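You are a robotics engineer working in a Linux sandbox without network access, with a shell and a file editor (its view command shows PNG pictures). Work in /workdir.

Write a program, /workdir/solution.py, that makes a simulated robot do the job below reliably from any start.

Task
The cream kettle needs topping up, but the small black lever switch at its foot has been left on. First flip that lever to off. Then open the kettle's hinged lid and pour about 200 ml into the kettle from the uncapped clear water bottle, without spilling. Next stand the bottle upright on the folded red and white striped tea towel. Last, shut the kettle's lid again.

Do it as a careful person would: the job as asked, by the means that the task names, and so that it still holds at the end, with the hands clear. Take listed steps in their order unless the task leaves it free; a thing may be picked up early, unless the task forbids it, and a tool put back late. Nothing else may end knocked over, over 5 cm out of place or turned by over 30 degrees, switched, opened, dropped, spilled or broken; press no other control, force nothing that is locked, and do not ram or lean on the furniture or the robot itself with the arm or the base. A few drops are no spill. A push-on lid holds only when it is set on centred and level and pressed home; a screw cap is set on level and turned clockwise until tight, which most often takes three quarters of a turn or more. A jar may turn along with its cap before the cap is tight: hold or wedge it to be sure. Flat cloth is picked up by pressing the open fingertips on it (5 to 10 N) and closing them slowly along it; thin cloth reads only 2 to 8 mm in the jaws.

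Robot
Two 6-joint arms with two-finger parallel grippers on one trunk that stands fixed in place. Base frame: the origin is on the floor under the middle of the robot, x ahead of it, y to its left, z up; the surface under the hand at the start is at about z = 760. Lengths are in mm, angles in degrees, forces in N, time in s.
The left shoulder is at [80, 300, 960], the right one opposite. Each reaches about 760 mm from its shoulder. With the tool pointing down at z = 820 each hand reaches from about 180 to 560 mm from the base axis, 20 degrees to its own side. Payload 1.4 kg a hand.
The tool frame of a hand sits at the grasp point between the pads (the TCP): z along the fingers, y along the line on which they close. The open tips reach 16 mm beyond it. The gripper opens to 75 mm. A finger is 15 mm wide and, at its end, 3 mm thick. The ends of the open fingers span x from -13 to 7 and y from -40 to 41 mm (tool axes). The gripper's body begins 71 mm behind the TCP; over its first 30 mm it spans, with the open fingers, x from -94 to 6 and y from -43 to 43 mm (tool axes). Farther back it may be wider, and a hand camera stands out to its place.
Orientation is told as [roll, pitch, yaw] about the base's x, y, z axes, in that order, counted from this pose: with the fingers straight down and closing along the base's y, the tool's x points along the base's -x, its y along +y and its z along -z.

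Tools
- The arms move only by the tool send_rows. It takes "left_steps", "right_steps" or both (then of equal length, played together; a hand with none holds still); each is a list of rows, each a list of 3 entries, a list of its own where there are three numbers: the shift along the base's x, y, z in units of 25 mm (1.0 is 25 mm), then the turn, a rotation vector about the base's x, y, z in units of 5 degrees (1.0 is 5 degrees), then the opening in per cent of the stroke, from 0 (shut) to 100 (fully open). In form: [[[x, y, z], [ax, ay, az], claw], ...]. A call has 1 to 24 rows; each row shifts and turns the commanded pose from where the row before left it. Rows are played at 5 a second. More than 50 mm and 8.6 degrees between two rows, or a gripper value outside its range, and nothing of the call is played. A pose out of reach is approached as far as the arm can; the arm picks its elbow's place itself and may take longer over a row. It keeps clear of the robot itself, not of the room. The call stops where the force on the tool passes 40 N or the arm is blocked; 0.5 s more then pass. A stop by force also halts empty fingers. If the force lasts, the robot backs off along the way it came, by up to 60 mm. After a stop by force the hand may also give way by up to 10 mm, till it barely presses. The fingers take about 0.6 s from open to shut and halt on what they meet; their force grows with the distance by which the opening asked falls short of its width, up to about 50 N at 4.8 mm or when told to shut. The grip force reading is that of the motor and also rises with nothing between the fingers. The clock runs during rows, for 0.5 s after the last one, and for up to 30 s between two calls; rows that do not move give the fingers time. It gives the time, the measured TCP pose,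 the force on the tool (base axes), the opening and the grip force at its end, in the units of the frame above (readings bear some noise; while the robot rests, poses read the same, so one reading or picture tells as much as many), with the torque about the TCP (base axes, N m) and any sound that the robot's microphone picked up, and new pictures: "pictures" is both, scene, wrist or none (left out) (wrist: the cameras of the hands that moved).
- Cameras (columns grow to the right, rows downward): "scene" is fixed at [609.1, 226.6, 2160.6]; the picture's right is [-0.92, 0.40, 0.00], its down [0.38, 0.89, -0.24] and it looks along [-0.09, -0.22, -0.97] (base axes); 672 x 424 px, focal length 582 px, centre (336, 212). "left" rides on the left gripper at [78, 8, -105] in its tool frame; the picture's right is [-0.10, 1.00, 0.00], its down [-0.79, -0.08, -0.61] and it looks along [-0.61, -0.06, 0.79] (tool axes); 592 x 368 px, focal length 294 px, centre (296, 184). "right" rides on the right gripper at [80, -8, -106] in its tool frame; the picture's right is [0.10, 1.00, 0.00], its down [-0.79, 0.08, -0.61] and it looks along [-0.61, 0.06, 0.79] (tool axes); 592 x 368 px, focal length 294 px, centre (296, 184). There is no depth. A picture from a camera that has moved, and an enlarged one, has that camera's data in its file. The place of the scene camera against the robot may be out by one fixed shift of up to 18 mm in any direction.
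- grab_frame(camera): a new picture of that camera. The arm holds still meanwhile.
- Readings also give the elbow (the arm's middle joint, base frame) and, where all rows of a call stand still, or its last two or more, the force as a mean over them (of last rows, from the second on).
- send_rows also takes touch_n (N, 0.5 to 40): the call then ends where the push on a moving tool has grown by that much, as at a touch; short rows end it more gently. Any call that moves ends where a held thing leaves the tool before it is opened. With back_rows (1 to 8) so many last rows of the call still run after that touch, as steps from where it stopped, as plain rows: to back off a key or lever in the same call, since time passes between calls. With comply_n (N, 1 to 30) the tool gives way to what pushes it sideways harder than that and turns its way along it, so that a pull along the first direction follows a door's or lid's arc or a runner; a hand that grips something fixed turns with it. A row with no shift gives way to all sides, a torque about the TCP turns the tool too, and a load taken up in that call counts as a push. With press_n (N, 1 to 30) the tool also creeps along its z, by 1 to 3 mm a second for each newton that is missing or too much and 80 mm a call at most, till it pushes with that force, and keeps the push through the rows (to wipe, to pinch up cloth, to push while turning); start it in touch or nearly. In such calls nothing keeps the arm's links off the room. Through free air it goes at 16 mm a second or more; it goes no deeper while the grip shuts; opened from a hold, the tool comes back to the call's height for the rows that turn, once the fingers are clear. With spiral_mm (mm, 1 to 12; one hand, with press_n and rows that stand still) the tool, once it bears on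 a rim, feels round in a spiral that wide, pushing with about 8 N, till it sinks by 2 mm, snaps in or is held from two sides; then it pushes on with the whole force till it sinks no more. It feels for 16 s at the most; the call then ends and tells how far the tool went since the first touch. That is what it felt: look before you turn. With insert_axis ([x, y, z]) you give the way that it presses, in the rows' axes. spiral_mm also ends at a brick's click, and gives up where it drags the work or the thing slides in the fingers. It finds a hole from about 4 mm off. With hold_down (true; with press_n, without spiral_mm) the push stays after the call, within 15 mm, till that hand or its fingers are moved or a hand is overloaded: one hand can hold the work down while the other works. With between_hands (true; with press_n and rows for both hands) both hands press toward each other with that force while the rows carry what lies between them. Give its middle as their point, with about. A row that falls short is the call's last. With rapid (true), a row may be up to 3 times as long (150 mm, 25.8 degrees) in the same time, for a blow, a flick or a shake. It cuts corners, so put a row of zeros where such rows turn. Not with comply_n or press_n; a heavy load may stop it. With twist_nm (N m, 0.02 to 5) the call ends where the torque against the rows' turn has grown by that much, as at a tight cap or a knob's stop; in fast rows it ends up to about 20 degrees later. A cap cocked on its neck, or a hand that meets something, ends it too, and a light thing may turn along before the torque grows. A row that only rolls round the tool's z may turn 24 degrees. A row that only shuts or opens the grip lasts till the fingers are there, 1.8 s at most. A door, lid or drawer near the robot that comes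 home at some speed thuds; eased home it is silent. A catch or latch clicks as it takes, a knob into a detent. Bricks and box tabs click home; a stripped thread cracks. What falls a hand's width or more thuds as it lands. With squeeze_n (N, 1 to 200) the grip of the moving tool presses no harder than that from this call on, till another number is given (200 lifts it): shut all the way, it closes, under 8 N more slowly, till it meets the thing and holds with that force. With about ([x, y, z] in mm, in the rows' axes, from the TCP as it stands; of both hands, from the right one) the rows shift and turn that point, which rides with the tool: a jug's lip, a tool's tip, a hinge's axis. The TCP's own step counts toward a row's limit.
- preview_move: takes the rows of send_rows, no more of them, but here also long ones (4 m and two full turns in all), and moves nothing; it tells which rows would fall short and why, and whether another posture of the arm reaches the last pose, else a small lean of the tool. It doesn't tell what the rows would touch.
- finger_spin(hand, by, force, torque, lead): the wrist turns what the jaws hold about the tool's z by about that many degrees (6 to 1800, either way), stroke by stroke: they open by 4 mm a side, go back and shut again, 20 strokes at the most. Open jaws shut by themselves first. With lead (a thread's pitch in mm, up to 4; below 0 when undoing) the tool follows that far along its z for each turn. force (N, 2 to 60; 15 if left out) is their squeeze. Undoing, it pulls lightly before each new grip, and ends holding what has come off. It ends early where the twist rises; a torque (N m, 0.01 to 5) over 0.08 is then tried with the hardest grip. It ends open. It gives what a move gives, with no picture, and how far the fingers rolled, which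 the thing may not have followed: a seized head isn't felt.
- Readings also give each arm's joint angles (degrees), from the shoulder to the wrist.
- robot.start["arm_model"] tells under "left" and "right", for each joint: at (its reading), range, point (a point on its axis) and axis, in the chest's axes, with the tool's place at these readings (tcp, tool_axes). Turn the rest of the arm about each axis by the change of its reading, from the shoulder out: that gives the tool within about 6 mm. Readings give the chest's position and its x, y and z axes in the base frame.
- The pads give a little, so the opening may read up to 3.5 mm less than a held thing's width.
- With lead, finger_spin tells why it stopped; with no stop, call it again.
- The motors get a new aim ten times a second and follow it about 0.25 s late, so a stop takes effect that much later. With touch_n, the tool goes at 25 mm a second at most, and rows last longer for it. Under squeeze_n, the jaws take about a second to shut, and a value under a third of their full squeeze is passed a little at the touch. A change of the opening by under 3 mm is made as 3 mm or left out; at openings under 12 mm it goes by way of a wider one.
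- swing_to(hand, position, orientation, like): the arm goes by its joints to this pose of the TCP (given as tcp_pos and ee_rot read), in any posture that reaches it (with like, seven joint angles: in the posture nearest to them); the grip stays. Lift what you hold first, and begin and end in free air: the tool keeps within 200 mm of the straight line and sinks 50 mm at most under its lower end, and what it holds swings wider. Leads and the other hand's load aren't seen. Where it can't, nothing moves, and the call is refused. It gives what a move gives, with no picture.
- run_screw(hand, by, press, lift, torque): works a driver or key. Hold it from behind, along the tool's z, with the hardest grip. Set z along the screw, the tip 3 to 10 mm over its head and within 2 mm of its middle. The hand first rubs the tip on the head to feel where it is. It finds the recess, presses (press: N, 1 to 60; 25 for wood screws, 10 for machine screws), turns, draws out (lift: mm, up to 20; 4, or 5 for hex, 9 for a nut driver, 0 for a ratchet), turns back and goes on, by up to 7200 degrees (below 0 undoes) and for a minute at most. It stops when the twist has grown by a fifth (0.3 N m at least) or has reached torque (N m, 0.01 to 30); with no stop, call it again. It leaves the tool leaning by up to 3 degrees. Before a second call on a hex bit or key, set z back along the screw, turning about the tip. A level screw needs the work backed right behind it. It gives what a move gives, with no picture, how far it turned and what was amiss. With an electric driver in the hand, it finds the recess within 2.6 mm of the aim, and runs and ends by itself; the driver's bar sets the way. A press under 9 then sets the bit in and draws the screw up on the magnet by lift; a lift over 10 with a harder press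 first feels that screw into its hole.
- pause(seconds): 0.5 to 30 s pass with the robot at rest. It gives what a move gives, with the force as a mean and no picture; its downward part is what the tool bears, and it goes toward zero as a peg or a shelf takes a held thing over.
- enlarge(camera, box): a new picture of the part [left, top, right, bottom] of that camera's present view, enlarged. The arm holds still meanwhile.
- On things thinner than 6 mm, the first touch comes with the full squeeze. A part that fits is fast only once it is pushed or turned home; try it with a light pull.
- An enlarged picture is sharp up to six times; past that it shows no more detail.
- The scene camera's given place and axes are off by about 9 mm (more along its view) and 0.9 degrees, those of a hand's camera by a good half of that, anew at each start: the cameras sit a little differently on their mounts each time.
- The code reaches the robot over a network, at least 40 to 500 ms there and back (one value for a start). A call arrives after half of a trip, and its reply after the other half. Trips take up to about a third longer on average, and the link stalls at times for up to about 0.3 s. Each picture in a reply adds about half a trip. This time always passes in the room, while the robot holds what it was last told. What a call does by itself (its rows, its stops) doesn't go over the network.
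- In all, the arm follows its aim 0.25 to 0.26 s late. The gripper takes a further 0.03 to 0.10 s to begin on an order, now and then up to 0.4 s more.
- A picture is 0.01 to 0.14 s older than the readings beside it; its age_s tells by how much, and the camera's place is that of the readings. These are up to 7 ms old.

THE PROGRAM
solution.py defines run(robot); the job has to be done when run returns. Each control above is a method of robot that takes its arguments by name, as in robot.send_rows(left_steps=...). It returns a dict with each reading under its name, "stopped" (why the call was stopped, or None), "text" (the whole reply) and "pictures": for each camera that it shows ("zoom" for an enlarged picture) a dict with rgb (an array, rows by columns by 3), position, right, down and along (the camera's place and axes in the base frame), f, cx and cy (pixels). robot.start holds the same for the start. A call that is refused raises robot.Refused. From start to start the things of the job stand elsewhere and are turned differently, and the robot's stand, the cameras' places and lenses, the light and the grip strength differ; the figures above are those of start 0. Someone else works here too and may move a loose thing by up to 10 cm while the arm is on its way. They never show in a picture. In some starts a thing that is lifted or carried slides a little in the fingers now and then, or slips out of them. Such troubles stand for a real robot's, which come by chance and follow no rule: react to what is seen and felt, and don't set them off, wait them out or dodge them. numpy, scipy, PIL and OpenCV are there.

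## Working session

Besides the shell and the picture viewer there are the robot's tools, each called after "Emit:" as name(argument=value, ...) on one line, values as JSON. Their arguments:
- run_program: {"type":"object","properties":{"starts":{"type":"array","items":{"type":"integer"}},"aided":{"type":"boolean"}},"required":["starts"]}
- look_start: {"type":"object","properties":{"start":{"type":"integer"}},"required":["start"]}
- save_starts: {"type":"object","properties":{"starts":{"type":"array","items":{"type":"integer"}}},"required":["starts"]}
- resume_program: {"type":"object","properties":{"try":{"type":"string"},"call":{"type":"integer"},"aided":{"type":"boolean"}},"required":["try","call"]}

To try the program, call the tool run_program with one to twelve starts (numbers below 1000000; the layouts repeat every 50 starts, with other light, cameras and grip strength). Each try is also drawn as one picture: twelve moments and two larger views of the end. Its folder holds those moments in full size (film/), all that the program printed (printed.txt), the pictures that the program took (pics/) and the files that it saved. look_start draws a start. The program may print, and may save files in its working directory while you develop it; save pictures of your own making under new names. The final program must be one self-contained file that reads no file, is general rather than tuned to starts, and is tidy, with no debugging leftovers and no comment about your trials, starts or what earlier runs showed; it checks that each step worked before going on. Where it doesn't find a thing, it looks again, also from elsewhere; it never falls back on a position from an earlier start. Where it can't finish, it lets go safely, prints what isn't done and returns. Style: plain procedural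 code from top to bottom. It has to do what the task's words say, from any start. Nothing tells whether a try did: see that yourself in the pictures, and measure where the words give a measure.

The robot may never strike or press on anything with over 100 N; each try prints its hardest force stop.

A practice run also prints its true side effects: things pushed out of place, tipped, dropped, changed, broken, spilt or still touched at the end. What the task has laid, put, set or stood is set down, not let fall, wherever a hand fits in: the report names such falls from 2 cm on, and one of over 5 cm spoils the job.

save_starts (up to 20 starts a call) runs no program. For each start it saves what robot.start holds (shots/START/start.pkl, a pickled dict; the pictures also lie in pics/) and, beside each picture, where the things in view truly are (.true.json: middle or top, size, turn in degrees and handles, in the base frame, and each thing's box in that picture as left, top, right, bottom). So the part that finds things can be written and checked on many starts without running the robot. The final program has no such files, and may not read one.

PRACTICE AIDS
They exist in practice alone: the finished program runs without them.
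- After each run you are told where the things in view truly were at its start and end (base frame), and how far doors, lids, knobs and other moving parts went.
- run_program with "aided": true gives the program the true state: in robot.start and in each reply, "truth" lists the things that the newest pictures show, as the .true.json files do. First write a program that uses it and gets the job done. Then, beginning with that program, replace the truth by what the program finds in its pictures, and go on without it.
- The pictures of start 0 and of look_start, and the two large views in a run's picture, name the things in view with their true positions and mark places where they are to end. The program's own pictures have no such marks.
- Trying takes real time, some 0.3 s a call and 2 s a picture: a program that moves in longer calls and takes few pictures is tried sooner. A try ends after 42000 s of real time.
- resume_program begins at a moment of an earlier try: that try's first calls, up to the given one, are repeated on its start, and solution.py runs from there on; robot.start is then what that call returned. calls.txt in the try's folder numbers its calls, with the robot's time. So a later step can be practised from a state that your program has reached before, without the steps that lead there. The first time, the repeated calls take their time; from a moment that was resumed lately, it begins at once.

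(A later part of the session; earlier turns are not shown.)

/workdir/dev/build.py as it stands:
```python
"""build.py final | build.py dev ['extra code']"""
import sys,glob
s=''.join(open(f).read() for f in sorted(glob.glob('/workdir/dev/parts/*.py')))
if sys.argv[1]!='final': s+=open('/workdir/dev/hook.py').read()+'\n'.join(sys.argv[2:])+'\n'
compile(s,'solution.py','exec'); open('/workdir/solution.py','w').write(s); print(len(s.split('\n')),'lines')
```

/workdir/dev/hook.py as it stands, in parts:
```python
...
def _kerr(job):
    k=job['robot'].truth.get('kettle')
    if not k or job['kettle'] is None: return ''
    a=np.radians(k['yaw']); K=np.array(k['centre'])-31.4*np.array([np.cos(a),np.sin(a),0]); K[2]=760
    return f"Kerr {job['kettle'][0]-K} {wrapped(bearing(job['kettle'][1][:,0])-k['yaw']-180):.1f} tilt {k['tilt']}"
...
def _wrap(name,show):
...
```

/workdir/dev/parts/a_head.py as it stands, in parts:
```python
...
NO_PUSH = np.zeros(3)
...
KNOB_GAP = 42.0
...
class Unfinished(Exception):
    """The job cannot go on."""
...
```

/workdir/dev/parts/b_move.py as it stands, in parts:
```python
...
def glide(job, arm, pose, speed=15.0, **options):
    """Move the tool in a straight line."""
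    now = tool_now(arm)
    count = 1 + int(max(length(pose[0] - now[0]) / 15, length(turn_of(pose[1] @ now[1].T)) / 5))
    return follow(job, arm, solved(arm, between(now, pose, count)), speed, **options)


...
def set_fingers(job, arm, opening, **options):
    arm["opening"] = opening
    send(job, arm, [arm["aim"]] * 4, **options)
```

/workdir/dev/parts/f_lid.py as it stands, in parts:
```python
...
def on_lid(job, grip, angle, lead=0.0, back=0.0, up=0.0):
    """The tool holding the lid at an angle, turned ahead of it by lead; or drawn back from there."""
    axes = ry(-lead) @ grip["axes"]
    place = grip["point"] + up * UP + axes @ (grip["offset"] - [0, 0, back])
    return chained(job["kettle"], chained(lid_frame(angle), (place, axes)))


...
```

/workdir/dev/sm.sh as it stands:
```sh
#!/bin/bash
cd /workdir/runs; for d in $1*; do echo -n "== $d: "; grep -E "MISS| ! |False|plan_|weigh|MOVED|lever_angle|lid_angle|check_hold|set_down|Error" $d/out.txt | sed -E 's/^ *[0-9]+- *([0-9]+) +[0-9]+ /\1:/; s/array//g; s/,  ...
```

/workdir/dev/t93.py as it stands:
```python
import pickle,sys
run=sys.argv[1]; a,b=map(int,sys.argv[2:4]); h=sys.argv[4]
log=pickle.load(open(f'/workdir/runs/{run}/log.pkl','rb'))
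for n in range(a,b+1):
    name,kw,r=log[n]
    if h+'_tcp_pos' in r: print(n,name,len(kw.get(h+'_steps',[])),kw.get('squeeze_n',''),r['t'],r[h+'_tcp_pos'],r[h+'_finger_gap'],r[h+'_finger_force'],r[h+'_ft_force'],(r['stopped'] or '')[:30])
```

Emit:
resume_program(try="044_start94", call=296, aided=true)

```text
start 94: the program ran to its end; ended at 829 s after 66 calls; force stops 0; side effects: none; picture: runs/046_start94/film.png
truly, at the start (base frame, mm): kettle switch middle [685.0, -43.0, 789.0], turned to 14.0 degrees (shut 0.0, open 14.0); kettle lid middle [717.0, 62.0, 975.0], turned to -0.0 degrees (shut 0.0, open 82.0); water bottle middle [327.0, 53.0, 866.0], turned 3.0 degrees; kettle middle [736.0, 41.0, 874.0], turned -45.0 degrees; folded tea towel middle [479.0, -142.0, 768.0], turned -128.0 degrees; creased handkerchief middle [510.0, 364.0, 777.0], its own corners [[312.0, 361.0, 778.0], [496.0, 179.0, 780.0], [688.0, 363.0, 777.0], [503.0, 545.0, 781.0]], 100% lying open; table ironing board middle [506.0, 364.0, 768.0], turned -45.0 degrees; lid middle [707.0, -283.0, 766.0], turned -45.0 degrees; iron heat dial middle [583.0, 640.0, 853.0], turned to 0.0 degrees (shut 0.0, open 270.0); iron middle [573.0, 650.0, 850.0], turned -45.0 degrees; coffee jar middle [778.0, -424.0, 841.0], turned -45.0 degrees; teaspoon middle [714.0, -92.0, 767.0], turned -33.0 degrees; silicone iron rest middle [573.0, 651.0, 767.0], turned -45.0 degrees; kettle base middle [714.0, 64.0, 771.0], turned -45.0 degrees; iron cord middle [792.0, 439.0, 777.0]; dial middle [834.0, -297.0, 808.0], turned to 0.0 degrees (shut 0.0, open 355.0)
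truly, at the end (base frame, mm): kettle switch middle [698.0, -46.0, 798.0], turned to 0.0 degrees (shut 0.0, open 14.0); kettle lid middle [722.0, 61.0, 975.0], turned to -0.0 degrees (shut 0.0, open 82.0); water bottle middle [478.0, -142.0, 883.0], turned 32.0 degrees; kettle middle [742.0, 43.0, 874.0], turned -40.0 degrees; folded tea towel middle [479.0, -142.0, 768.0], turned -127.0 degrees; creased handkerchief middle [510.0, 364.0, 777.0], its own corners [[312.0, 361.0, 778.0], [496.0, 179.0, 780.0], [688.0, 363.0, 777.0], [503.0, 545.0, 781.0]], 100% lying open; table ironing board middle [506.0, 364.0, 768.0], turned -45.0 degrees
truly, parts that move: kettle switch turns from 0 (shut) to 14 (open) degrees: 14 at the start, -0 to 14 on the way, 0 at the end; kettle lid turns from 0 (shut) to 82 (open) degrees: -0 at the start, -0 to 82 on the way, -0 at the end; iron heat dial turns from 0 (shut) to 270 (open) degrees: 0 at the start, 0 to 0 on the way, 0 at the end; dial turns from 0 (shut) to 355 (open) degrees: 0 at the start, 0 to 0 on the way, 0 at the end; desk fan speed dial turns from 0 (shut) to 120 (open) degrees: 0 at the start, 0 to 0 on the way, 0 at the end; desk fan vanes turns from 0 (shut) to 180 (open) degrees: 0 at the start, 0 to 0 on the way, 0 at the end; spray bottle trigger turns from 0 (shut) to 20 (open) degrees: -0 at the start, -0 to -0 on the way, -0 at the end
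Done; about 207 ml were poured.
```

```bash
cd /workdir/dev && sed -E 's/array//g; s/np.float64//g' /workdir/runs/046_start94/out.txt | cut -c1-150 | head -40; cat > low.txt <<'E'
RESUME=('044_start95','open_lid'); SKIP=('fill_kettle','stand_bottle','shut_lid')
_uc=undo_catch; _first=[1]
def undo_catch(job,arm,grip):
    if _first:
        _first.pop(); glide(job, arm, on_lid(job, grip, 0), 8, push=NO_PUSH); set_fingers(job, arm, KNOB_GAP); glide(job, arm, on_lid(job, grip, 0, 28,up=4), 8, push=NO_PUSH); return False
    return _uc(job,arm,grip)
_wrap('grip_lower',lambda job,r,arm,g:(r,arm['gap'],_kerr(job)))
def hand_lid_over(job): raise Unfinished('test over')
E
python3 build.py dev "$(cat low.txt)"
```

```text
  2-  3   681 lid_angle ('right', 80.0, 81.8, 'Kerr [-0.3 -4.9  0.3] 1.1 tilt 0')
  4-  8   694 find bottle [ 475.8 -148.6  777. ] true [478.0, -142.0, 883.0]
  8-  8   694 plan_lid ('right', -105, ([0., 0., 0.]), 14.0)
  8- 11   700 sight_kettle right [15. 40. 62. 32. 36. 54.] Kerr [ 1.3 -4.4  2.1] 0.9 tilt 0
 18- 19   716 set_fingers (9.3, 55.2)
 11- 19   716 grip_lid (True, 9.3)
 23- 23   735 lid_held_at (([ 14.3, -10.7]), 9.3)
 19- 23   735 swing_lid (True, 14.0, (14.3))
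 32- 33   754 lid_angle ('right', 0.0, 2.9, 'Kerr [-0.7 -4.5  0.4] 1.4 tilt 0')
 34- 38   766 find bottle [ 475.6 -147.9  777. ] true [478.0, -142.0, 883.0]
 38- 38   766 plan_lid ('right', -110, ([6, 0, 6]), 1)
 38- 41   773 sight_kettle right [32. 32. 77. 16.  0. 90.] Kerr [ 2.4 -3.3 -0. ] 1.1 tilt 0
 48- 49   790 set_fingers (21.8, 55.1)
 41- 49   790 grip_lid (True, 21.8)
 50- 50   791 lid_held_at (([3.3, 4.5]), 21.8)
 49- 50   791 swing_lid (True, 1, (3.3))
   ! 55 send_rows None ['heard: click']
 64- 65   824 lid_angle ('right', 0.0, -0.0, 'Kerr [ 2.3 -5.1 -0.3] -0.0 tilt 0')
  0- 66   828 shut_lid =====
calls 66 real 244 cpu 9
1887 lines
```

Emit:
resume_program(try="044_start95", call=152, aided=true)

```text
start 95: the program ran to its end; ended at 418 s after 39 calls; force stops 0; side effects: none; picture: runs/047_start95/film.png
truly, at the start (base frame, mm): kettle switch middle [685.0, -43.0, 789.0], turned to 14.0 degrees (shut 0.0, open 14.0); kettle lid middle [717.0, 62.0, 975.0], turned to -0.0 degrees (shut 0.0, open 82.0); water bottle middle [354.0, -28.0, 866.0], turned -179.0 degrees; kettle middle [736.0, 41.0, 874.0], turned -45.0 degrees; folded tea towel middle [493.0, -165.0, 768.0], turned -53.0 degrees; creased handkerchief middle [510.0, 364.0, 777.0], its own corners [[312.0, 361.0, 778.0], [496.0, 179.0, 780.0], [688.0, 363.0, 777.0], [503.0, 545.0, 781.0]], 100% lying open; table ironing board middle [506.0, 364.0, 768.0], turned -45.0 degrees; lid middle [707.0, -283.0, 766.0], turned -45.0 degrees; iron middle [573.0, 650.0, 850.0], turned -45.0 degrees; lid middle [778.0, -424.0, 913.0], turned -45.0 degrees; coffee jar middle [778.0, -424.0, 841.0], turned -45.0 degrees; silicone iron rest middle [573.0, 651.0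, 767.0], turned -45.0 degrees; teaspoon middle [714.0, -92.0, 767.0], turned -33.0 degrees; kettle base middle [714.0, 64.0, 771.0], turned -45.0 degrees; iron cord middle [792.0, 439.0, 777.0]; dial middle [834.0, -297.0, 808.0], turned to 0.0 degrees (shut 0.0, open 355.0)
truly, at the end (base frame, mm): kettle switch middle [687.0, -43.0, 798.0], turned to 0.0 degrees (shut 0.0, open 14.0); kettle lid middle [718.0, 62.0, 978.0], turned to 2.9 degrees (shut 0.0, open 82.0); water bottle middle [354.0, -28.0, 866.0], turned -179.0 degrees; kettle middle [737.0, 42.0, 874.0], turned -45.0 degrees; folded tea towel middle [493.0, -165.0, 768.0], turned -53.0 degrees; creased handkerchief middle [510.0, 364.0, 777.0], its own corners [[312.0, 361.0, 778.0], [496.0, 179.0, 780.0], [688.0, 363.0, 777.0], [503.0, 545.0, 781.0]], 100% lying open; table ironing board middle [506.0, 364.0, 768.0], turned -45.0 degrees
truly, parts that move: kettle switch turns from 0 (shut) to 14 (open) degrees: 14 at the start, -0 to 14 on the way, 0 at the end; kettle lid turns from 0 (shut) to 82 (open) degrees: -0 at the start, -0 to 8.1 on the way, 2.9 at the end; dial turns from 0 (shut) to 355 (open) degrees: 0 at the start, 0 to 0 on the way, 0 at the end; spray bottle trigger turns from 0 (shut) to 20 (open) degrees: -0 at the start, -0 to -0 on the way, -0 at the end; desk fan vanes turns from 0 (shut) to 180 (open) degrees: 0 at the start, 0 to 0 on the way, 0 at the end; desk fan speed dial turns from 0 (shut) to 120 (open) degrees: 0 at the start, 0 to 0 on the way, 0 at the end
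Stopped: test over. Not done: open the lid; pour the water; stand the bottle on the towel; shut the lid.
```

```bash
cd /workdir/dev && sed -E 's/array//g; s/np.float64//g' /workdir/runs/047_start95/out.txt | cut -c1-150 | head -30; python3 t93.py 047_start95 13 30 right;  python3 t93.py 046_start94 17 27 right
```

```text
  0-  5   350 find bottle [355.3 -28.1 760. ] true [354.0, -28.0, 866.0]
  5-  5   350 plan_lid ('right', -95, ([5, 0, 6]), 14.0)
  5-  7   355 sight_kettle right [ 15.  44. 100. -40.  38.  64.] Kerr [-1.3 -1.7  1.6] 0.1 tilt 0
 16- 17   373 set_fingers (22.1, 56.2)
  7- 17   373 grip_lid (True, 22.1)
 24- 25   394 set_fingers (22.1, 56.7)
 21- 26   396 grip_lower (True, 22.1, 'Kerr [-1.3 -1.7 -1.4] 0.1 tilt 0')
 26- 26   396 lid_held_at (([-0.8, -1. ]), 22.1)
 27- 27   398 lid_held_at (([2. , 2.9]), 22.1)
 28- 28   399 lid_held_at (([6.1, 3.7]), 22.1)
calls 39 real 103 cpu 3
13 send_rows 8  367.5 [700.2, 74.5, 1011.1] 41.9 0.1 [-8.8, -5.0, 0.0] 
14 send_rows 3  368.7 [700.4, 74.7, 1007.4] 41.9 0.2 [7.5, 4.3, 1.0] 
15 send_rows 4  370.1 [700.8, 74.0, 1006.2] 41.9 0.1 [4.8, 2.3, 0.4] 
16 send_rows 2  371.0 [700.9, 73.8, 1006.7] 41.9 0.1 [3.0, 1.2, -1.4] 
17 send_rows 4 200 372.6 [700.5, 74.3, 1006.3] 22.1 56.2 [-0.6, -1.1, -1.0] 
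18 send_rows 2  373.6 [700.1, 74.6, 1006.6] 22.1 55.9 [9.6, 4.8, 0.2] 
19 send_rows 4  375.2 [699.9, 74.7, 1006.6] 42.1 0.0 [6.7, 2.0, -0.9] 
20 send_rows 17  379.1 [698.7, 75.1, 1011.8] 42.1 0.0 [-7.1, -4.8, 0.5] 
21 send_rows 17  383.1 [697.9, 75.3, 1018.1] 42.1 0.0 [-9.9, -4.3, -0.4] 
22 send_rows 17  387.1 [700.4, 74.0, 1012.0] 42.1 0.0 [9.3, 4.8, 0.4] 
23 send_rows 17  391.0 [702.7, 71.6, 1005.5] 42.1 0.0 [6.6, 3.3, -0.8] 
24 send_rows 4  392.4 [702.3, 72.1, 1004.8] 42.1 0.2 [9.5, 3.6, 2.0] 
25 send_rows 4  393.9 [700.6, 74.3, 1006.4] 22.1 56.7 [6.9, 2.4, -1.0] 
26 send_rows 6  395.7 [700.5, 74.0, 1006.7] 22.1 56.2 [-4.8, -2.9, -2.7] 
27 send_rows 6  397.5 [700.0, 74.2, 1011.4] 22.1 55.7 [1.8, -0.9, -2.7] 
28 send_rows 6  399.2 [700.7, 72.4, 1017.0] 22.1 56.2 [1.4, -0.8, -1.2] 
29 send_rows 5  400.8 [701.4, 71.9, 1016.8] 22.1 56.3 [10.0, 4.7, -1.0] 
30 send_rows 4  402.4 [701.5, 71.2, 1014.6] 42.1 0.0 [0.2, -0.4, -0.5] 
17 send_rows 3  712.4 [691.6, -37.9, 1069.5] 59.5 0.1 [0.0, -1.1, 0.8] 
18 send_rows 8  714.6 [710.8, -9.5, 1061.6] 59.5 0.0 [-8.5, -3.8, -2.1] 
19 send_rows 4 200 716.5 [707.8, -4.9, 1059.1] 9.3 55.2 [-5.9, -2.1, -0.1] 
20 send_rows 20  721.1 [701.5, -6.5, 1051.4] 9.3 55.5 [7.8, 1.3, 3.1] 
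21 send_rows 20  725.7 [691.3, 3.0, 1043.0] 9.3 55.2 [2.6, -1.7, 0.3] 
22 send_rows 20  730.4 [681.1, 10.5, 1030.4] 9.3 55.0 [0.4, -1.1, -0.2] 
23 send_rows 20  735.0 [673.2, 14.1, 1014.9] 9.3 55.4 [-0.3, -3.1, 0.9] 
24 send_rows 4  736.6 [672.6, 15.3, 1023.4] 42.2 0.1 [-0.4, -1.5, 2.8] 
25 send_rows 4  738.1 [669.8, 15.9, 1024.3] 42.2 0.0 [5.5, 1.9, -0.6] 
26 send_rows 7  740.1 [621.8, -0.2, 1016.8] 42.2 0.1 [6.2, 3.8, -1.8] 
27 send_rows 4  741.9 [621.9, -0.3, 1017.0] 74.9 0.0 [3.8, 1.7, -1.2] 
```

```bash
cd /workdir/dev && echo "_wrap('grip_lower',lambda job,r,arm,g:(r,arm['gap'],_kerr(job)))" > gl.txt && python3 build.py dev "$(cat gl.txt)"
```

```text
1880 lines
```

Emit:
run_program(starts=[103,117,132,144,145,149])

```text
start 103: the program ran to its end; ended at 1012 s after 504 calls; force stops 0; side effects: none; picture: runs/048_start103/film.png
truly, at the start (base frame, mm): kettle switch middle [438.0, 346.0, 789.0], turned to 14.0 degrees (shut 0.0, open 14.0); kettle lid middle [470.0, 450.0, 975.0], turned to -0.0 degrees (shut 0.0, open 82.0); water bottle middle [161.0, 554.0, 866.0], turned 39.0 degrees; kettle middle [489.0, 430.0, 874.0], turned -45.0 degrees; folded tea towel middle [234.0, 209.0, 768.0], turned 51.0 degrees; teaspoon middle [467.0, 297.0, 767.0], turned -33.0 degrees; kettle base middle [467.0, 453.0, 771.0], turned -45.0 degrees; lid middle [460.0, 106.0, 766.0], turned -45.0 degrees; lid middle [530.0, -35.0, 913.0], turned -45.0 degrees; coffee jar middle [530.0, -35.0, 841.0], turned -45.0 degrees; dial middle [587.0, 92.0, 808.0], turned to 0.0 degrees (shut 0.0, open 355.0); kitchen timer middle [587.0, 92.0, 777.0], turned -45.0 degrees; kettle cord middle [581.0, 569.0, 791.0]; sponge middle [707.0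, 127.0, 776.0]; spray bottle middle [799.0, 219.0, 895.0], turned -35.0 degrees; desk fan speed dial middle [827.0, 370.0, 807.0], turned to 0.0 degrees (shut 0.0, open 120.0)
truly, at the end (base frame, mm): kettle switch middle [439.0, 344.0, 798.0], turned to 0.0 degrees (shut 0.0, open 14.0); kettle lid middle [470.0, 450.0, 975.0], turned to -0.0 degrees (shut 0.0, open 82.0); water bottle middle [230.0, 196.0, 883.0], turned -143.0 degrees; kettle middle [489.0, 430.0, 874.0], turned -45.0 degrees; folded tea towel middle [234.0, 209.0, 768.0], turned 51.0 degrees; teaspoon middle [467.0, 297.0, 767.0], turned -33.0 degrees; lid middle [530.0, -35.0, 913.0], turned -45.0 degrees; kettle base middle [467.0, 453.0, 771.0], turned -45.0 degrees; lid middle [460.0, 106.0, 766.0], turned -45.0 degrees; coffee jar middle [530.0, -35.0, 841.0], turned -45.0 degrees; dial middle [587.0, 92.0, 808.0], turned to 0.0 degrees (shut 0.0, open 355.0)
truly, parts that move: kettle switch turns from 0 (shut) to 14 (open) degrees: 14 at the start, -0 to 14 on the way, 0 at the end; kettle lid turns from 0 (shut) to 82 (open) degrees: -0 at the start, -0 to 82 on the way, -0 at the end; dial turns from 0 (shut) to 355 (open) degrees: 0 at the start, 0 to 0 on the way, 0 at the end; desk fan speed dial turns from 0 (shut) to 120 (open) degrees: 0 at the start, 0 to 0 on the way, 0 at the end; spray bottle trigger turns from 0 (shut) to 20 (open) degrees: -0 at the start, -0 to -0 on the way, -0 at the end; desk fan vanes turns from 0 (shut) to 180 (open) degrees: 0 at the start, 0 to 0 on the way, 0 at the end; iron heat dial turns from 0 (shut) to 270 (open) degrees: 0 at the start, 0 to 0 on the way, 0 at the end
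Done; about 204 ml were poured.

start 117: the program ran to its end; ended at 841 s after 346 calls; force stops 0; side effects: none; picture: runs/048_start117/film.png
truly, at the start (base frame, mm): kettle switch middle [615.0, 28.0, 789.0], turned to 14.0 degrees (shut 0.0, open 14.0); kettle lid middle [646.0, 132.0, 975.0], turned to -0.0 degrees (shut 0.0, open 82.0); water bottle middle [284.0, 148.0, 866.0], turned 157.0 degrees; kettle middle [666.0, 112.0, 874.0], turned -45.0 degrees; folded tea towel middle [513.0, -127.0, 768.0], turned -7.0 degrees; creased handkerchief middle [439.0, 435.0, 777.0], its own corners [[241.0, 432.0, 778.0], [426.0, 250.0, 780.0], [618.0, 434.0, 777.0], [432.0, 615.0, 781.0]], 100% lying open; table ironing board middle [435.0, 435.0, 768.0], turned -45.0 degrees; lid middle [636.0, -212.0, 766.0], turned -45.0 degrees; kettle base middle [643.0, 134.0, 771.0], turned -45.0 degrees; coffee jar middle [707.0, -354.0, 841.0], turned -45.0 degrees; kettle cord middle [758.0, 250.0, 791.0]; dial middle [764.0, -226.0, 808.0], turned to 0.0 degrees (shut 0.0, open 355.0); kitchen timer middle [764.0, -226.0, 777.0], turned -45.0 degrees; teaspoon middle [643.0, -21.0, 767.0], turned -33.0 degrees; iron cord middle [722.0, 510.0, 777.0]; kettle plug middle [782.0, 406.0, 781.0], turned -43.0 degrees
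truly, at the end (base frame, mm): kettle switch middle [621.0, 25.0, 798.0], turned to 0.0 degrees (shut 0.0, open 14.0); kettle lid middle [649.0, 132.0, 975.0], turned to -0.0 degrees (shut 0.0, open 82.0); water bottle middle [498.0, -127.0, 883.0], turned -170.0 degrees; kettle middle [669.0, 112.0, 874.0], turned -43.0 degrees; folded tea towel middle [513.0, -127.0, 768.0], turned -7.0 degrees; creased handkerchief middle [439.0, 435.0, 777.0], its own corners [[241.0, 432.0, 778.0], [426.0, 250.0, 780.0], [618.0, 434.0, 777.0], [432.0, 615.0, 781.0]], 100% lying open; table ironing board middle [435.0, 435.0, 768.0], turned -45.0 degrees
truly, parts that move: kettle switch turns from 0 (shut) to 14 (open) degrees: 14 at the start, -0 to 14 on the way, 0 at the end; kettle lid turns from 0 (shut) to 82 (open) degrees: -0 at the start, -0 to 82 on the way, -0 at the end; dial turns from 0 (shut) to 355 (open) degrees: 0 at the start, 0 to 0 on the way, 0 at the end; spray bottle trigger turns from 0 (shut) to 20 (open) degrees: -0 at the start, -0 to -0 on the way, -0 at the end; desk fan speed dial turns from 0 (shut) to 120 (open) degrees: 0 at the start, 0 to 0 on the way, 0 at the end; desk fan vanes turns from 0 (shut) to 180 (open) degrees: 0 at the start, 0 to 0 on the way, 0 at the end
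Done; about 209 ml were poured.

start 132: the program ran to its end; ended at 770 s after 341 calls; force stops 0; side effects: none; picture: runs/048_start132/film.png
truly, at the start (base frame, mm): kettle switch middle [685.0, -43.0, 789.0], turned to 14.0 degrees (shut 0.0, open 14.0); kettle lid middle [717.0, 62.0, 975.0], turned to -0.0 degrees (shut 0.0, open 82.0); water bottle middle [329.0, 54.0, 866.0], turned -172.0 degrees; kettle middle [736.0, 41.0, 874.0], turned -45.0 degrees; folded tea towel middle [448.0, -115.0, 768.0], turned 129.0 degrees; creased handkerchief middle [510.0, 364.0, 777.0], its own corners [[312.0, 361.0, 778.0], [496.0, 179.0, 780.0], [688.0, 363.0, 777.0], [503.0, 545.0, 781.0]], 100% lying open; table ironing board middle [506.0, 364.0, 768.0], turned -45.0 degrees; mobile phone middle [177.0, 495.0, 765.0], turned 121.0 degrees; lid middle [707.0, -283.0, 766.0], turned -45.0 degrees; iron heat dial middle [583.0, 640.0, 853.0], turned to 0.0 degrees (shut 0.0, open 270.0); iron middle [573.0, 650.0, 850.0], turned -45.0 degrees; lid middle [778.0, -424.0, 913.0], turned -45.0 degrees; coffee jar middle [778.0, -424.0, 841.0], turned -45.0 degrees; teaspoon middle [714.0, -92.0, 767.0], turned -33.0 degrees; grey charging lead middle [350.0, 695.0, 782.0]; silicone iron rest middle [573.0, 651.0, 767.0], turned -45.0 degrees
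truly, at the end (base frame, mm): kettle switch middle [702.0, -49.0, 798.0], turned to 0.0 degrees (shut 0.0, open 14.0); kettle lid middle [719.0, 60.0, 975.0], turned to -0.0 degrees (shut 0.0, open 82.0); water bottle middle [447.0, -115.0, 883.0], turned -143.0 degrees; kettle middle [741.0, 43.0, 874.0], turned -37.0 degrees; folded tea towel middle [448.0, -115.0, 768.0], turned 129.0 degrees; mobile phone middle [177.0, 495.0, 765.0], turned 121.0 degrees; creased handkerchief middle [510.0, 364.0, 777.0], its own corners [[312.0, 361.0, 778.0], [496.0, 179.0, 780.0], [688.0, 363.0, 777.0], [503.0, 545.0, 781.0]], 100% lying open; table ironing board middle [506.0, 364.0, 768.0], turned -45.0 degrees; power bank middle [99.0, 559.0, 771.0], turned 153.0 degrees
truly, parts that move: kettle switch turns from 0 (shut) to 14 (open) degrees: 14 at the start, -0 to 14 on the way, 0 at the end; kettle lid turns from 0 (shut) to 82 (open) degrees: -0 at the start, -0 to 82 on the way, -0 at the end; iron heat dial turns from 0 (shut) to 270 (open) degrees: 0 at the start, 0 to 0 on the way, 0 at the end; dial turns from 0 (shut) to 355 (open) degrees: 0 at the start, 0 to 0 on the way, 0 at the end; spray bottle trigger turns from 0 (shut) to 20 (open) degrees: -0 at the start, -0 to -0 on the way, -0 at the end; desk fan speed dial turns from 0 (shut) to 120 (open) degrees: 0 at the start, 0 to 0 on the way, 0 at the end; desk fan vanes turns from 0 (shut) to 180 (open) degrees: 0 at the start, 0 to 0 on the way, 0 at the end
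Done; about 183 ml were poured.

start 144: the program ran to its end; ended at 866 s after 367 calls; force stops 0; side effects: none; picture: runs/048_start144/film.png
truly, at the start (base frame, mm): kettle switch middle [685.0, -43.0, 789.0], turned to 14.0 degrees (shut 0.0, open 14.0); kettle lid middle [717.0, 62.0, 975.0], turned to -0.0 degrees (shut 0.0, open 82.0); water bottle middle [327.0, 53.0, 866.0], turned 3.0 degrees; kettle middle [736.0, 41.0, 874.0], turned -45.0 degrees; folded tea towel middle [479.0, -142.0, 768.0], turned -128.0 degrees; creased handkerchief middle [510.0, 364.0, 777.0], its own corners [[312.0, 361.0, 778.0], [496.0, 179.0, 780.0], [688.0, 363.0, 777.0], [503.0, 545.0, 781.0]], 100% lying open; table ironing board middle [506.0, 364.0, 768.0], turned -45.0 degrees; mobile phone middle [177.0, 495.0, 765.0], turned 121.0 degrees; lid middle [707.0, -283.0, 766.0], turned -45.0 degrees; iron heat dial middle [583.0, 640.0, 853.0], turned to 0.0 degrees (shut 0.0, open 270.0); iron middle [573.0, 650.0, 850.0], turned -45.0 degrees; lid middle [778.0, -424.0, 913.0], turned -45.0 degrees; coffee jar middle [778.0, -424.0, 841.0], turned -45.0 degrees; teaspoon middle [714.0, -92.0, 767.0], turned -33.0 degrees; silicone iron rest middle [573.0, 651.0, 767.0], turned -45.0 degrees; grey charging lead middle [350.0, 695.0, 782.0]
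truly, at the end (base frame, mm): kettle switch middle [700.0, -44.0, 798.0], turned to 0.0 degrees (shut 0.0, open 14.0); kettle lid middle [723.0, 63.0, 975.0], turned to -0.0 degrees (shut 0.0, open 82.0); water bottle middle [479.0, -143.0, 883.0], turned 30.0 degrees; kettle middle [744.0, 45.0, 874.0], turned -40.0 degrees; folded tea towel middle [479.0, -142.0, 768.0], turned -127.0 degrees; mobile phone middle [177.0, 495.0, 765.0], turned 121.0 degrees; creased handkerchief middle [510.0, 364.0, 777.0], its own corners [[312.0, 361.0, 778.0], [496.0, 179.0, 780.0], [688.0, 363.0, 777.0], [503.0, 545.0, 781.0]], 100% lying open; table ironing board middle [506.0, 364.0, 768.0], turned -45.0 degrees
truly, parts that move: kettle switch turns from 0 (shut) to 14 (open) degrees: 14 at the start, -0 to 14 on the way, 0 at the end; kettle lid turns from 0 (shut) to 82 (open) degrees: -0 at the start, -0 to 82 on the way, -0 at the end; iron heat dial turns from 0 (shut) to 270 (open) degrees: 0 at the start, 0 to 0 on the way, 0 at the end; dial turns from 0 (shut) to 355 (open) degrees: 0 at the start, 0 to 0 on the way, 0 at the end; spray bottle trigger turns from 0 (shut) to 20 (open) degrees: -0 at the start, -0 to -0 on the way, -0 at the end; desk fan vanes turns from 0 (shut) to 180 (open) degrees: 0 at the start, 0 to 0 on the way, 0 at the end; desk fan speed dial turns from 0 (shut) to 120 (open) degrees: 0 at the start, 0 to 0 on the way, 0 at the end
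Done; about 217 ml were poured.

start 145: the program ran to its end; ended at 876 s after 359 calls; force stops 0; side effects: none; picture: runs/048_start145/film.png
truly, at the start (base frame, mm): kettle switch middle [685.0, -43.0, 789.0], turned to 14.0 degrees (shut 0.0, open 14.0); kettle lid middle [717.0, 62.0, 975.0], turned to -0.0 degrees (shut 0.0, open 82.0); water bottle middle [354.0, -28.0, 866.0], turned -179.0 degrees; kettle middle [736.0, 41.0, 874.0], turned -45.0 degrees; folded tea towel middle [493.0, -165.0, 768.0], turned -53.0 degrees; creased handkerchief middle [510.0, 364.0, 777.0], its own corners [[312.0, 361.0, 778.0], [496.0, 179.0, 780.0], [688.0, 363.0, 777.0], [503.0, 545.0, 781.0]], 100% lying open; table ironing board middle [506.0, 364.0, 768.0], turned -45.0 degrees; lid middle [707.0, -283.0, 766.0], turned -45.0 degrees; iron heat dial middle [583.0, 640.0, 853.0], turned to 0.0 degrees (shut 0.0, open 270.0); iron middle [573.0, 650.0, 850.0], turned -45.0 degrees; teaspoon middle [714.0, -92.0, 767.0], turned -33.0 degrees; silicone iron rest middle [573.0, 651.0, 767.0], turned -45.0 degrees; kettle base middle [714.0, 64.0, 771.0], turned -45.0 degrees; iron cord middle [792.0, 439.0, 777.0]; kitchen timer middle [834.0, -297.0, 777.0], turned -45.0 degrees
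truly, at the end (base frame, mm): kettle switch middle [693.0, -47.0, 798.0], turned to 0.0 degrees (shut 0.0, open 14.0); kettle lid middle [716.0, 60.0, 975.0], turned to -0.0 degrees (shut 0.0, open 82.0); water bottle middle [489.0, -162.0, 883.0], turned -161.0 degrees; kettle middle [737.0, 42.0, 874.0], turned -41.0 degrees; folded tea towel middle [493.0, -165.0, 768.0], turned -53.0 degrees; creased handkerchief middle [510.0, 364.0, 777.0], its own corners [[312.0, 361.0, 778.0], [496.0, 179.0, 780.0], [688.0, 363.0, 777.0], [503.0, 545.0, 781.0]], 100% lying open; table ironing board middle [506.0, 364.0, 768.0], turned -45.0 degrees
truly, parts that move: kettle switch turns from 0 (shut) to 14 (open) degrees: 14 at the start, -0 to 14 on the way, 0 at the end; kettle lid turns from 0 (shut) to 82 (open) degrees: -0 at the start, -0 to 82 on the way, -0 at the end; iron heat dial turns from 0 (shut) to 270 (open) degrees: 0 at the start, 0 to 0 on the way, 0 at the end; dial turns from 0 (shut) to 355 (open) degrees: 0 at the start, 0 to 0 on the way, 0 at the end; spray bottle trigger turns from 0 (shut) to 20 (open) degrees: -0 at the start, -0 to -0 on the way, -0 at the end; desk fan speed dial turns from 0 (shut) to 120 (open) degrees: 0 at the start, 0 to 0 on the way, 0 at the end; desk fan vanes turns from 0 (shut) to 180 (open) degrees: 0 at the start, 0 to 0 on the way, 0 at the end
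Done; about 197 ml were poured.

start 149: the program ran to its end; ended at 701 s after 289 calls; force stops 0; side effects: none; picture: runs/048_start149/film.png
truly, at the start (base frame, mm): kettle switch middle [504.0, -115.0, 789.0], turned to 14.0 degrees (shut 0.0, open 14.0); kettle lid middle [601.0, -63.0, 975.0], turned to -0.0 degrees (shut 0.0, open 82.0); water bottle middle [401.0, 110.0, 866.0], turned -93.0 degrees; kettle middle [600.0, -91.0, 874.0], turned -90.0 degrees; folded tea towel middle [301.0, -85.0, 768.0], turned -16.0 degrees; lid middle [350.0, -300.0, 766.0], turned -90.0 degrees; dial middle [430.0, -400.0, 808.0], turned to 0.0 degrees (shut 0.0, open 355.0); kitchen timer middle [430.0, -400.0, 777.0], turned -90.0 degrees; lid middle [300.0, -450.0, 913.0], turned -90.0 degrees; coffee jar middle [300.0, -450.0, 841.0], turned -90.0 degrees; teaspoon middle [490.0, -170.0, 767.0], turned -78.0 degrees; sponge middle [540.0, -460.0, 776.0]; creased handkerchief middle [668.0, 297.0, 777.0], its own corners [[526.0, 435.0, 778.0], [528.0, 176.0, 780.0], [793.0, 170.0, 777.0], [791.0, 429.0, 781.0]], 100% lying open; table ironing board middle [665.0, 300.0, 768.0], turned -90.0 degrees; spray bottle middle [670.0, -460.0, 895.0], turned -80.0 degrees; kettle base middle [600.0, -60.0, 771.0], turned -90.0 degrees
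truly, at the end (base frame, mm): kettle switch middle [503.0, -115.0, 798.0], turned to 0.0 degrees (shut 0.0, open 14.0); kettle lid middle [600.0, -63.0, 975.0], turned to -0.0 degrees (shut 0.0, open 82.0); water bottle middle [295.0, -90.0, 883.0], turned -58.0 degrees; kettle middle [600.0, -91.0, 874.0], turned -90.0 degrees; folded tea towel middle [301.0, -85.0, 768.0], turned -16.0 degrees; lid middle [300.0, -450.0, 913.0], turned -90.0 degrees; coffee jar middle [300.0, -450.0, 841.0], turned -90.0 degrees; lid middle [350.0, -300.0, 766.0], turned -90.0 degrees; dial middle [430.0, -400.0, 808.0], turned to 0.0 degrees (shut 0.0, open 355.0); kitchen timer middle [430.0, -400.0, 777.0], turned -90.0 degrees; teaspoon middle [490.0, -170.0, 767.0], turned -78.0 degrees; spray bottle trigger middle [664.0, -424.0, 985.0], turned to -0.0 degrees (shut 0.0, open 20.0); sponge middle [540.0, -460.0, 776.0]
truly, parts that move: kettle switch turns from 0 (shut) to 14 (open) degrees: 14 at the start, -0 to 14 on the way, 0 at the end; kettle lid turns from 0 (shut) to 82 (open) degrees: -0 at the start, -0 to 82 on the way, -0 at the end; dial turns from 0 (shut) to 355 (open) degrees: 0 at the start, 0 to 0 on the way, 0 at the end; desk fan speed dial turns from 0 (shut) to 120 (open) degrees: 0 at the start, 0 to 0 on the way, 0 at the end; desk fan vanes turns from 0 (shut) to 180 (open) degrees: 0 at the start, 0 to 0 on the way, 0 at the end; spray bottle trigger turns from 0 (shut) to 20 (open) degrees: -0 at the start, -0 to -0 on the way, -0 at the end
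Done; about 184 ml were poured.
```

```bash
cd /workdir/dev && export OMP_NUM_THREADS=1 && ./sm.sh 048; grep -E "=====|find |calls" /workdir/runs/048_start103/out.txt | cut -c1-90; cat t58.py; python3 t58.py 048_start103 048_start117 048_start132 048_start144 048_start145 048_start149
```

```text
== 048_start103: 253:hookl click A4.0 279:lidl-85 A80.0 318:bottlel W29 h73,56.3 h72,56.3 W480 h72,56.3 W343 h72,56.3 W276 h73,56.3 h74,56.3 419:SD h99,55.7 h99,55.7 458:SD A80.0 475:lidl-85 click A0.0 

== 048_start117: 89:hookr click A1.0 113:lidl-95 139:lidl180 149:lidr-90 A80.0 182:bottlel W25 h74,59.1 h76,59.1 W471 h75,59.1 W290 h76,58.9 W262 h75,58.9 h75,58.9 278:SD A80.0 292:lidr-90 A0.0 320:lidr-85 click A0.0 

== 048_start132: 90:hookr click A0.0 116:lidr-95 142:lidl-155 156:lidr-80 A80.0 190:bottlel W13 h88,57.1 h87,57.1 W473 h87,57.1 W290 h87,57.0 h88,57.0 268:SD A76.0 286:lidr-95 A0.0 316:lidr-110 click A0.0 

== 048_start144: 97:hookr click A0.0 126:lidr-95 151:lidl-155 163:lidr-80 A80.0 197:bottlel W16 h90,56.8 h89,56.8 W462 h89,56.8 W287 h89,56.8 W245 h89,56.8 h89,56.8 295:SD A84.0 310:lidr-100 A0.0 341:lidr-110 click A0.0 

== 048_start145: 112:hookr click A2.0 141:lidr-95 165:lidl-170 177:lidr-80 A80.0 206:bottlel W15 h87,56.7 h86,56.7 W453 h78,56.7 W257 h87,56.7 h87,56.7 288:SD A80.0 303:lidr-105 A0.0 333:lidr-105 click A0.0 

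== 048_start149: 91:hookr click A0.0 123:lidr-80 A80.0 160:bottler W2 h84,56.9 h84,56.9 W445 h84,56.9 W262 h84,56.9 h85,56.9 242:SD A80.0 260:lidr-105 click A0.0 

 37-226   334 find bottle [158.3 549.3 760. ] true None
226-229   342 find towel [239.3 213.8 777. ] true None
  0-247   411 survey =====
247-253   429 find bottle [158.7 555.7 760. ] true None
247-273   463 switch_off =====
273-279   480 find bottle [157.2 554.2 760. ] true None
273-312   560 open_lid =====
312-318   577 find bottle [157.5 554.3 760. ] true None
312-404   767 fill_kettle =====
404-409   783 find towel [231.7 194.2 777. ] true None
422-427   831 find towel [231.8 194.1 777. ] true None
462-467   918 find towel [232.4 195.9 777. ] true None
404-467   918 stand_bottle =====
471-475   937 find bottle [229.4 190.7 777. ] true None
467-504  1012 shut_lid =====
calls 504 real 2801 cpu 373
# water level before / after, rectified on the plane through the bottle's axis
from dv import *
def strips(run):
    got={}
    for n,job,arm,v,T in views(run):
        b=T.get('water bottle') or None
        if v['f']<330 or arm['hold'] is not None or job['bottle'] is not None and False: continue
        e=v['camera'][0]; ray=v['camera'][1]@np.r_[(np.array(v['rgb'].shape[1::-1])/2-v['centre'])/v['f'],1]
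        key='after' if job['poured']>0 else 'before'
        cand=[h for h in job['hints']]
        lev=TABLE+(17 if key=='after' else 0)
        t=(lev+130-e[2])/ray[2]
        if not 150<t<700: continue
        aim=e+t*ray
        if job['kettle'] is not None and length((aim-job['kettle'][0])[:2])<150: continue
        p,sh=fit_bottle(v,(aim-130*UP,rz(bearing(aim-e))),[25,8,3,.5,.5,0])
        el=-elevation(aim-e)
        if sh[0]>.4 and sh[1]+sh[2]>.25 and (key not in got or abs(el-25)<got[key][0]): got[key]=(abs(el-25),v,p)
    out=[]
    for key in('before','after'):
        if key not in got: out.append(np.zeros((645,240,3),np.uint8)); continue
        _,v,p=got[key]; side=np.cross(UP,unit((p[0]-v['camera'][0])*[1,1,0]))
        u,z=np.meshgrid(np.arange(240)/3-40,215-np.arange(645)/3)
        im=sample(v['rgb'],pixels(v,v['camera'],p[0]+u[...,None]*side+z[...,None]*p[1][:,2])); im=np.clip((im-im.mean())*1.6+140,0,255).astype(np.uint8).copy()
        for h in range(0,215,5):
            y=int((215-h)*3); cv2.line(im,(0,y),(14 if h%10==0 else 7,y),(255,0,0),1); cv2.line(im,(239,y),(225 if h%10==0 else 232,y),(255,0,0),1)
            if h%20==0: cv2.putText(im,str(h),(0,y-2),0,.35,(200,0,0),1)
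        cv2.putText(im,run[4:]+' '+key,(30,15),0,.5,(0,120,0),2); out.append(im)
    return out
ims=sum([strips(r) for r in sys.argv[1:]],[]); tile(ims,6,240)
```

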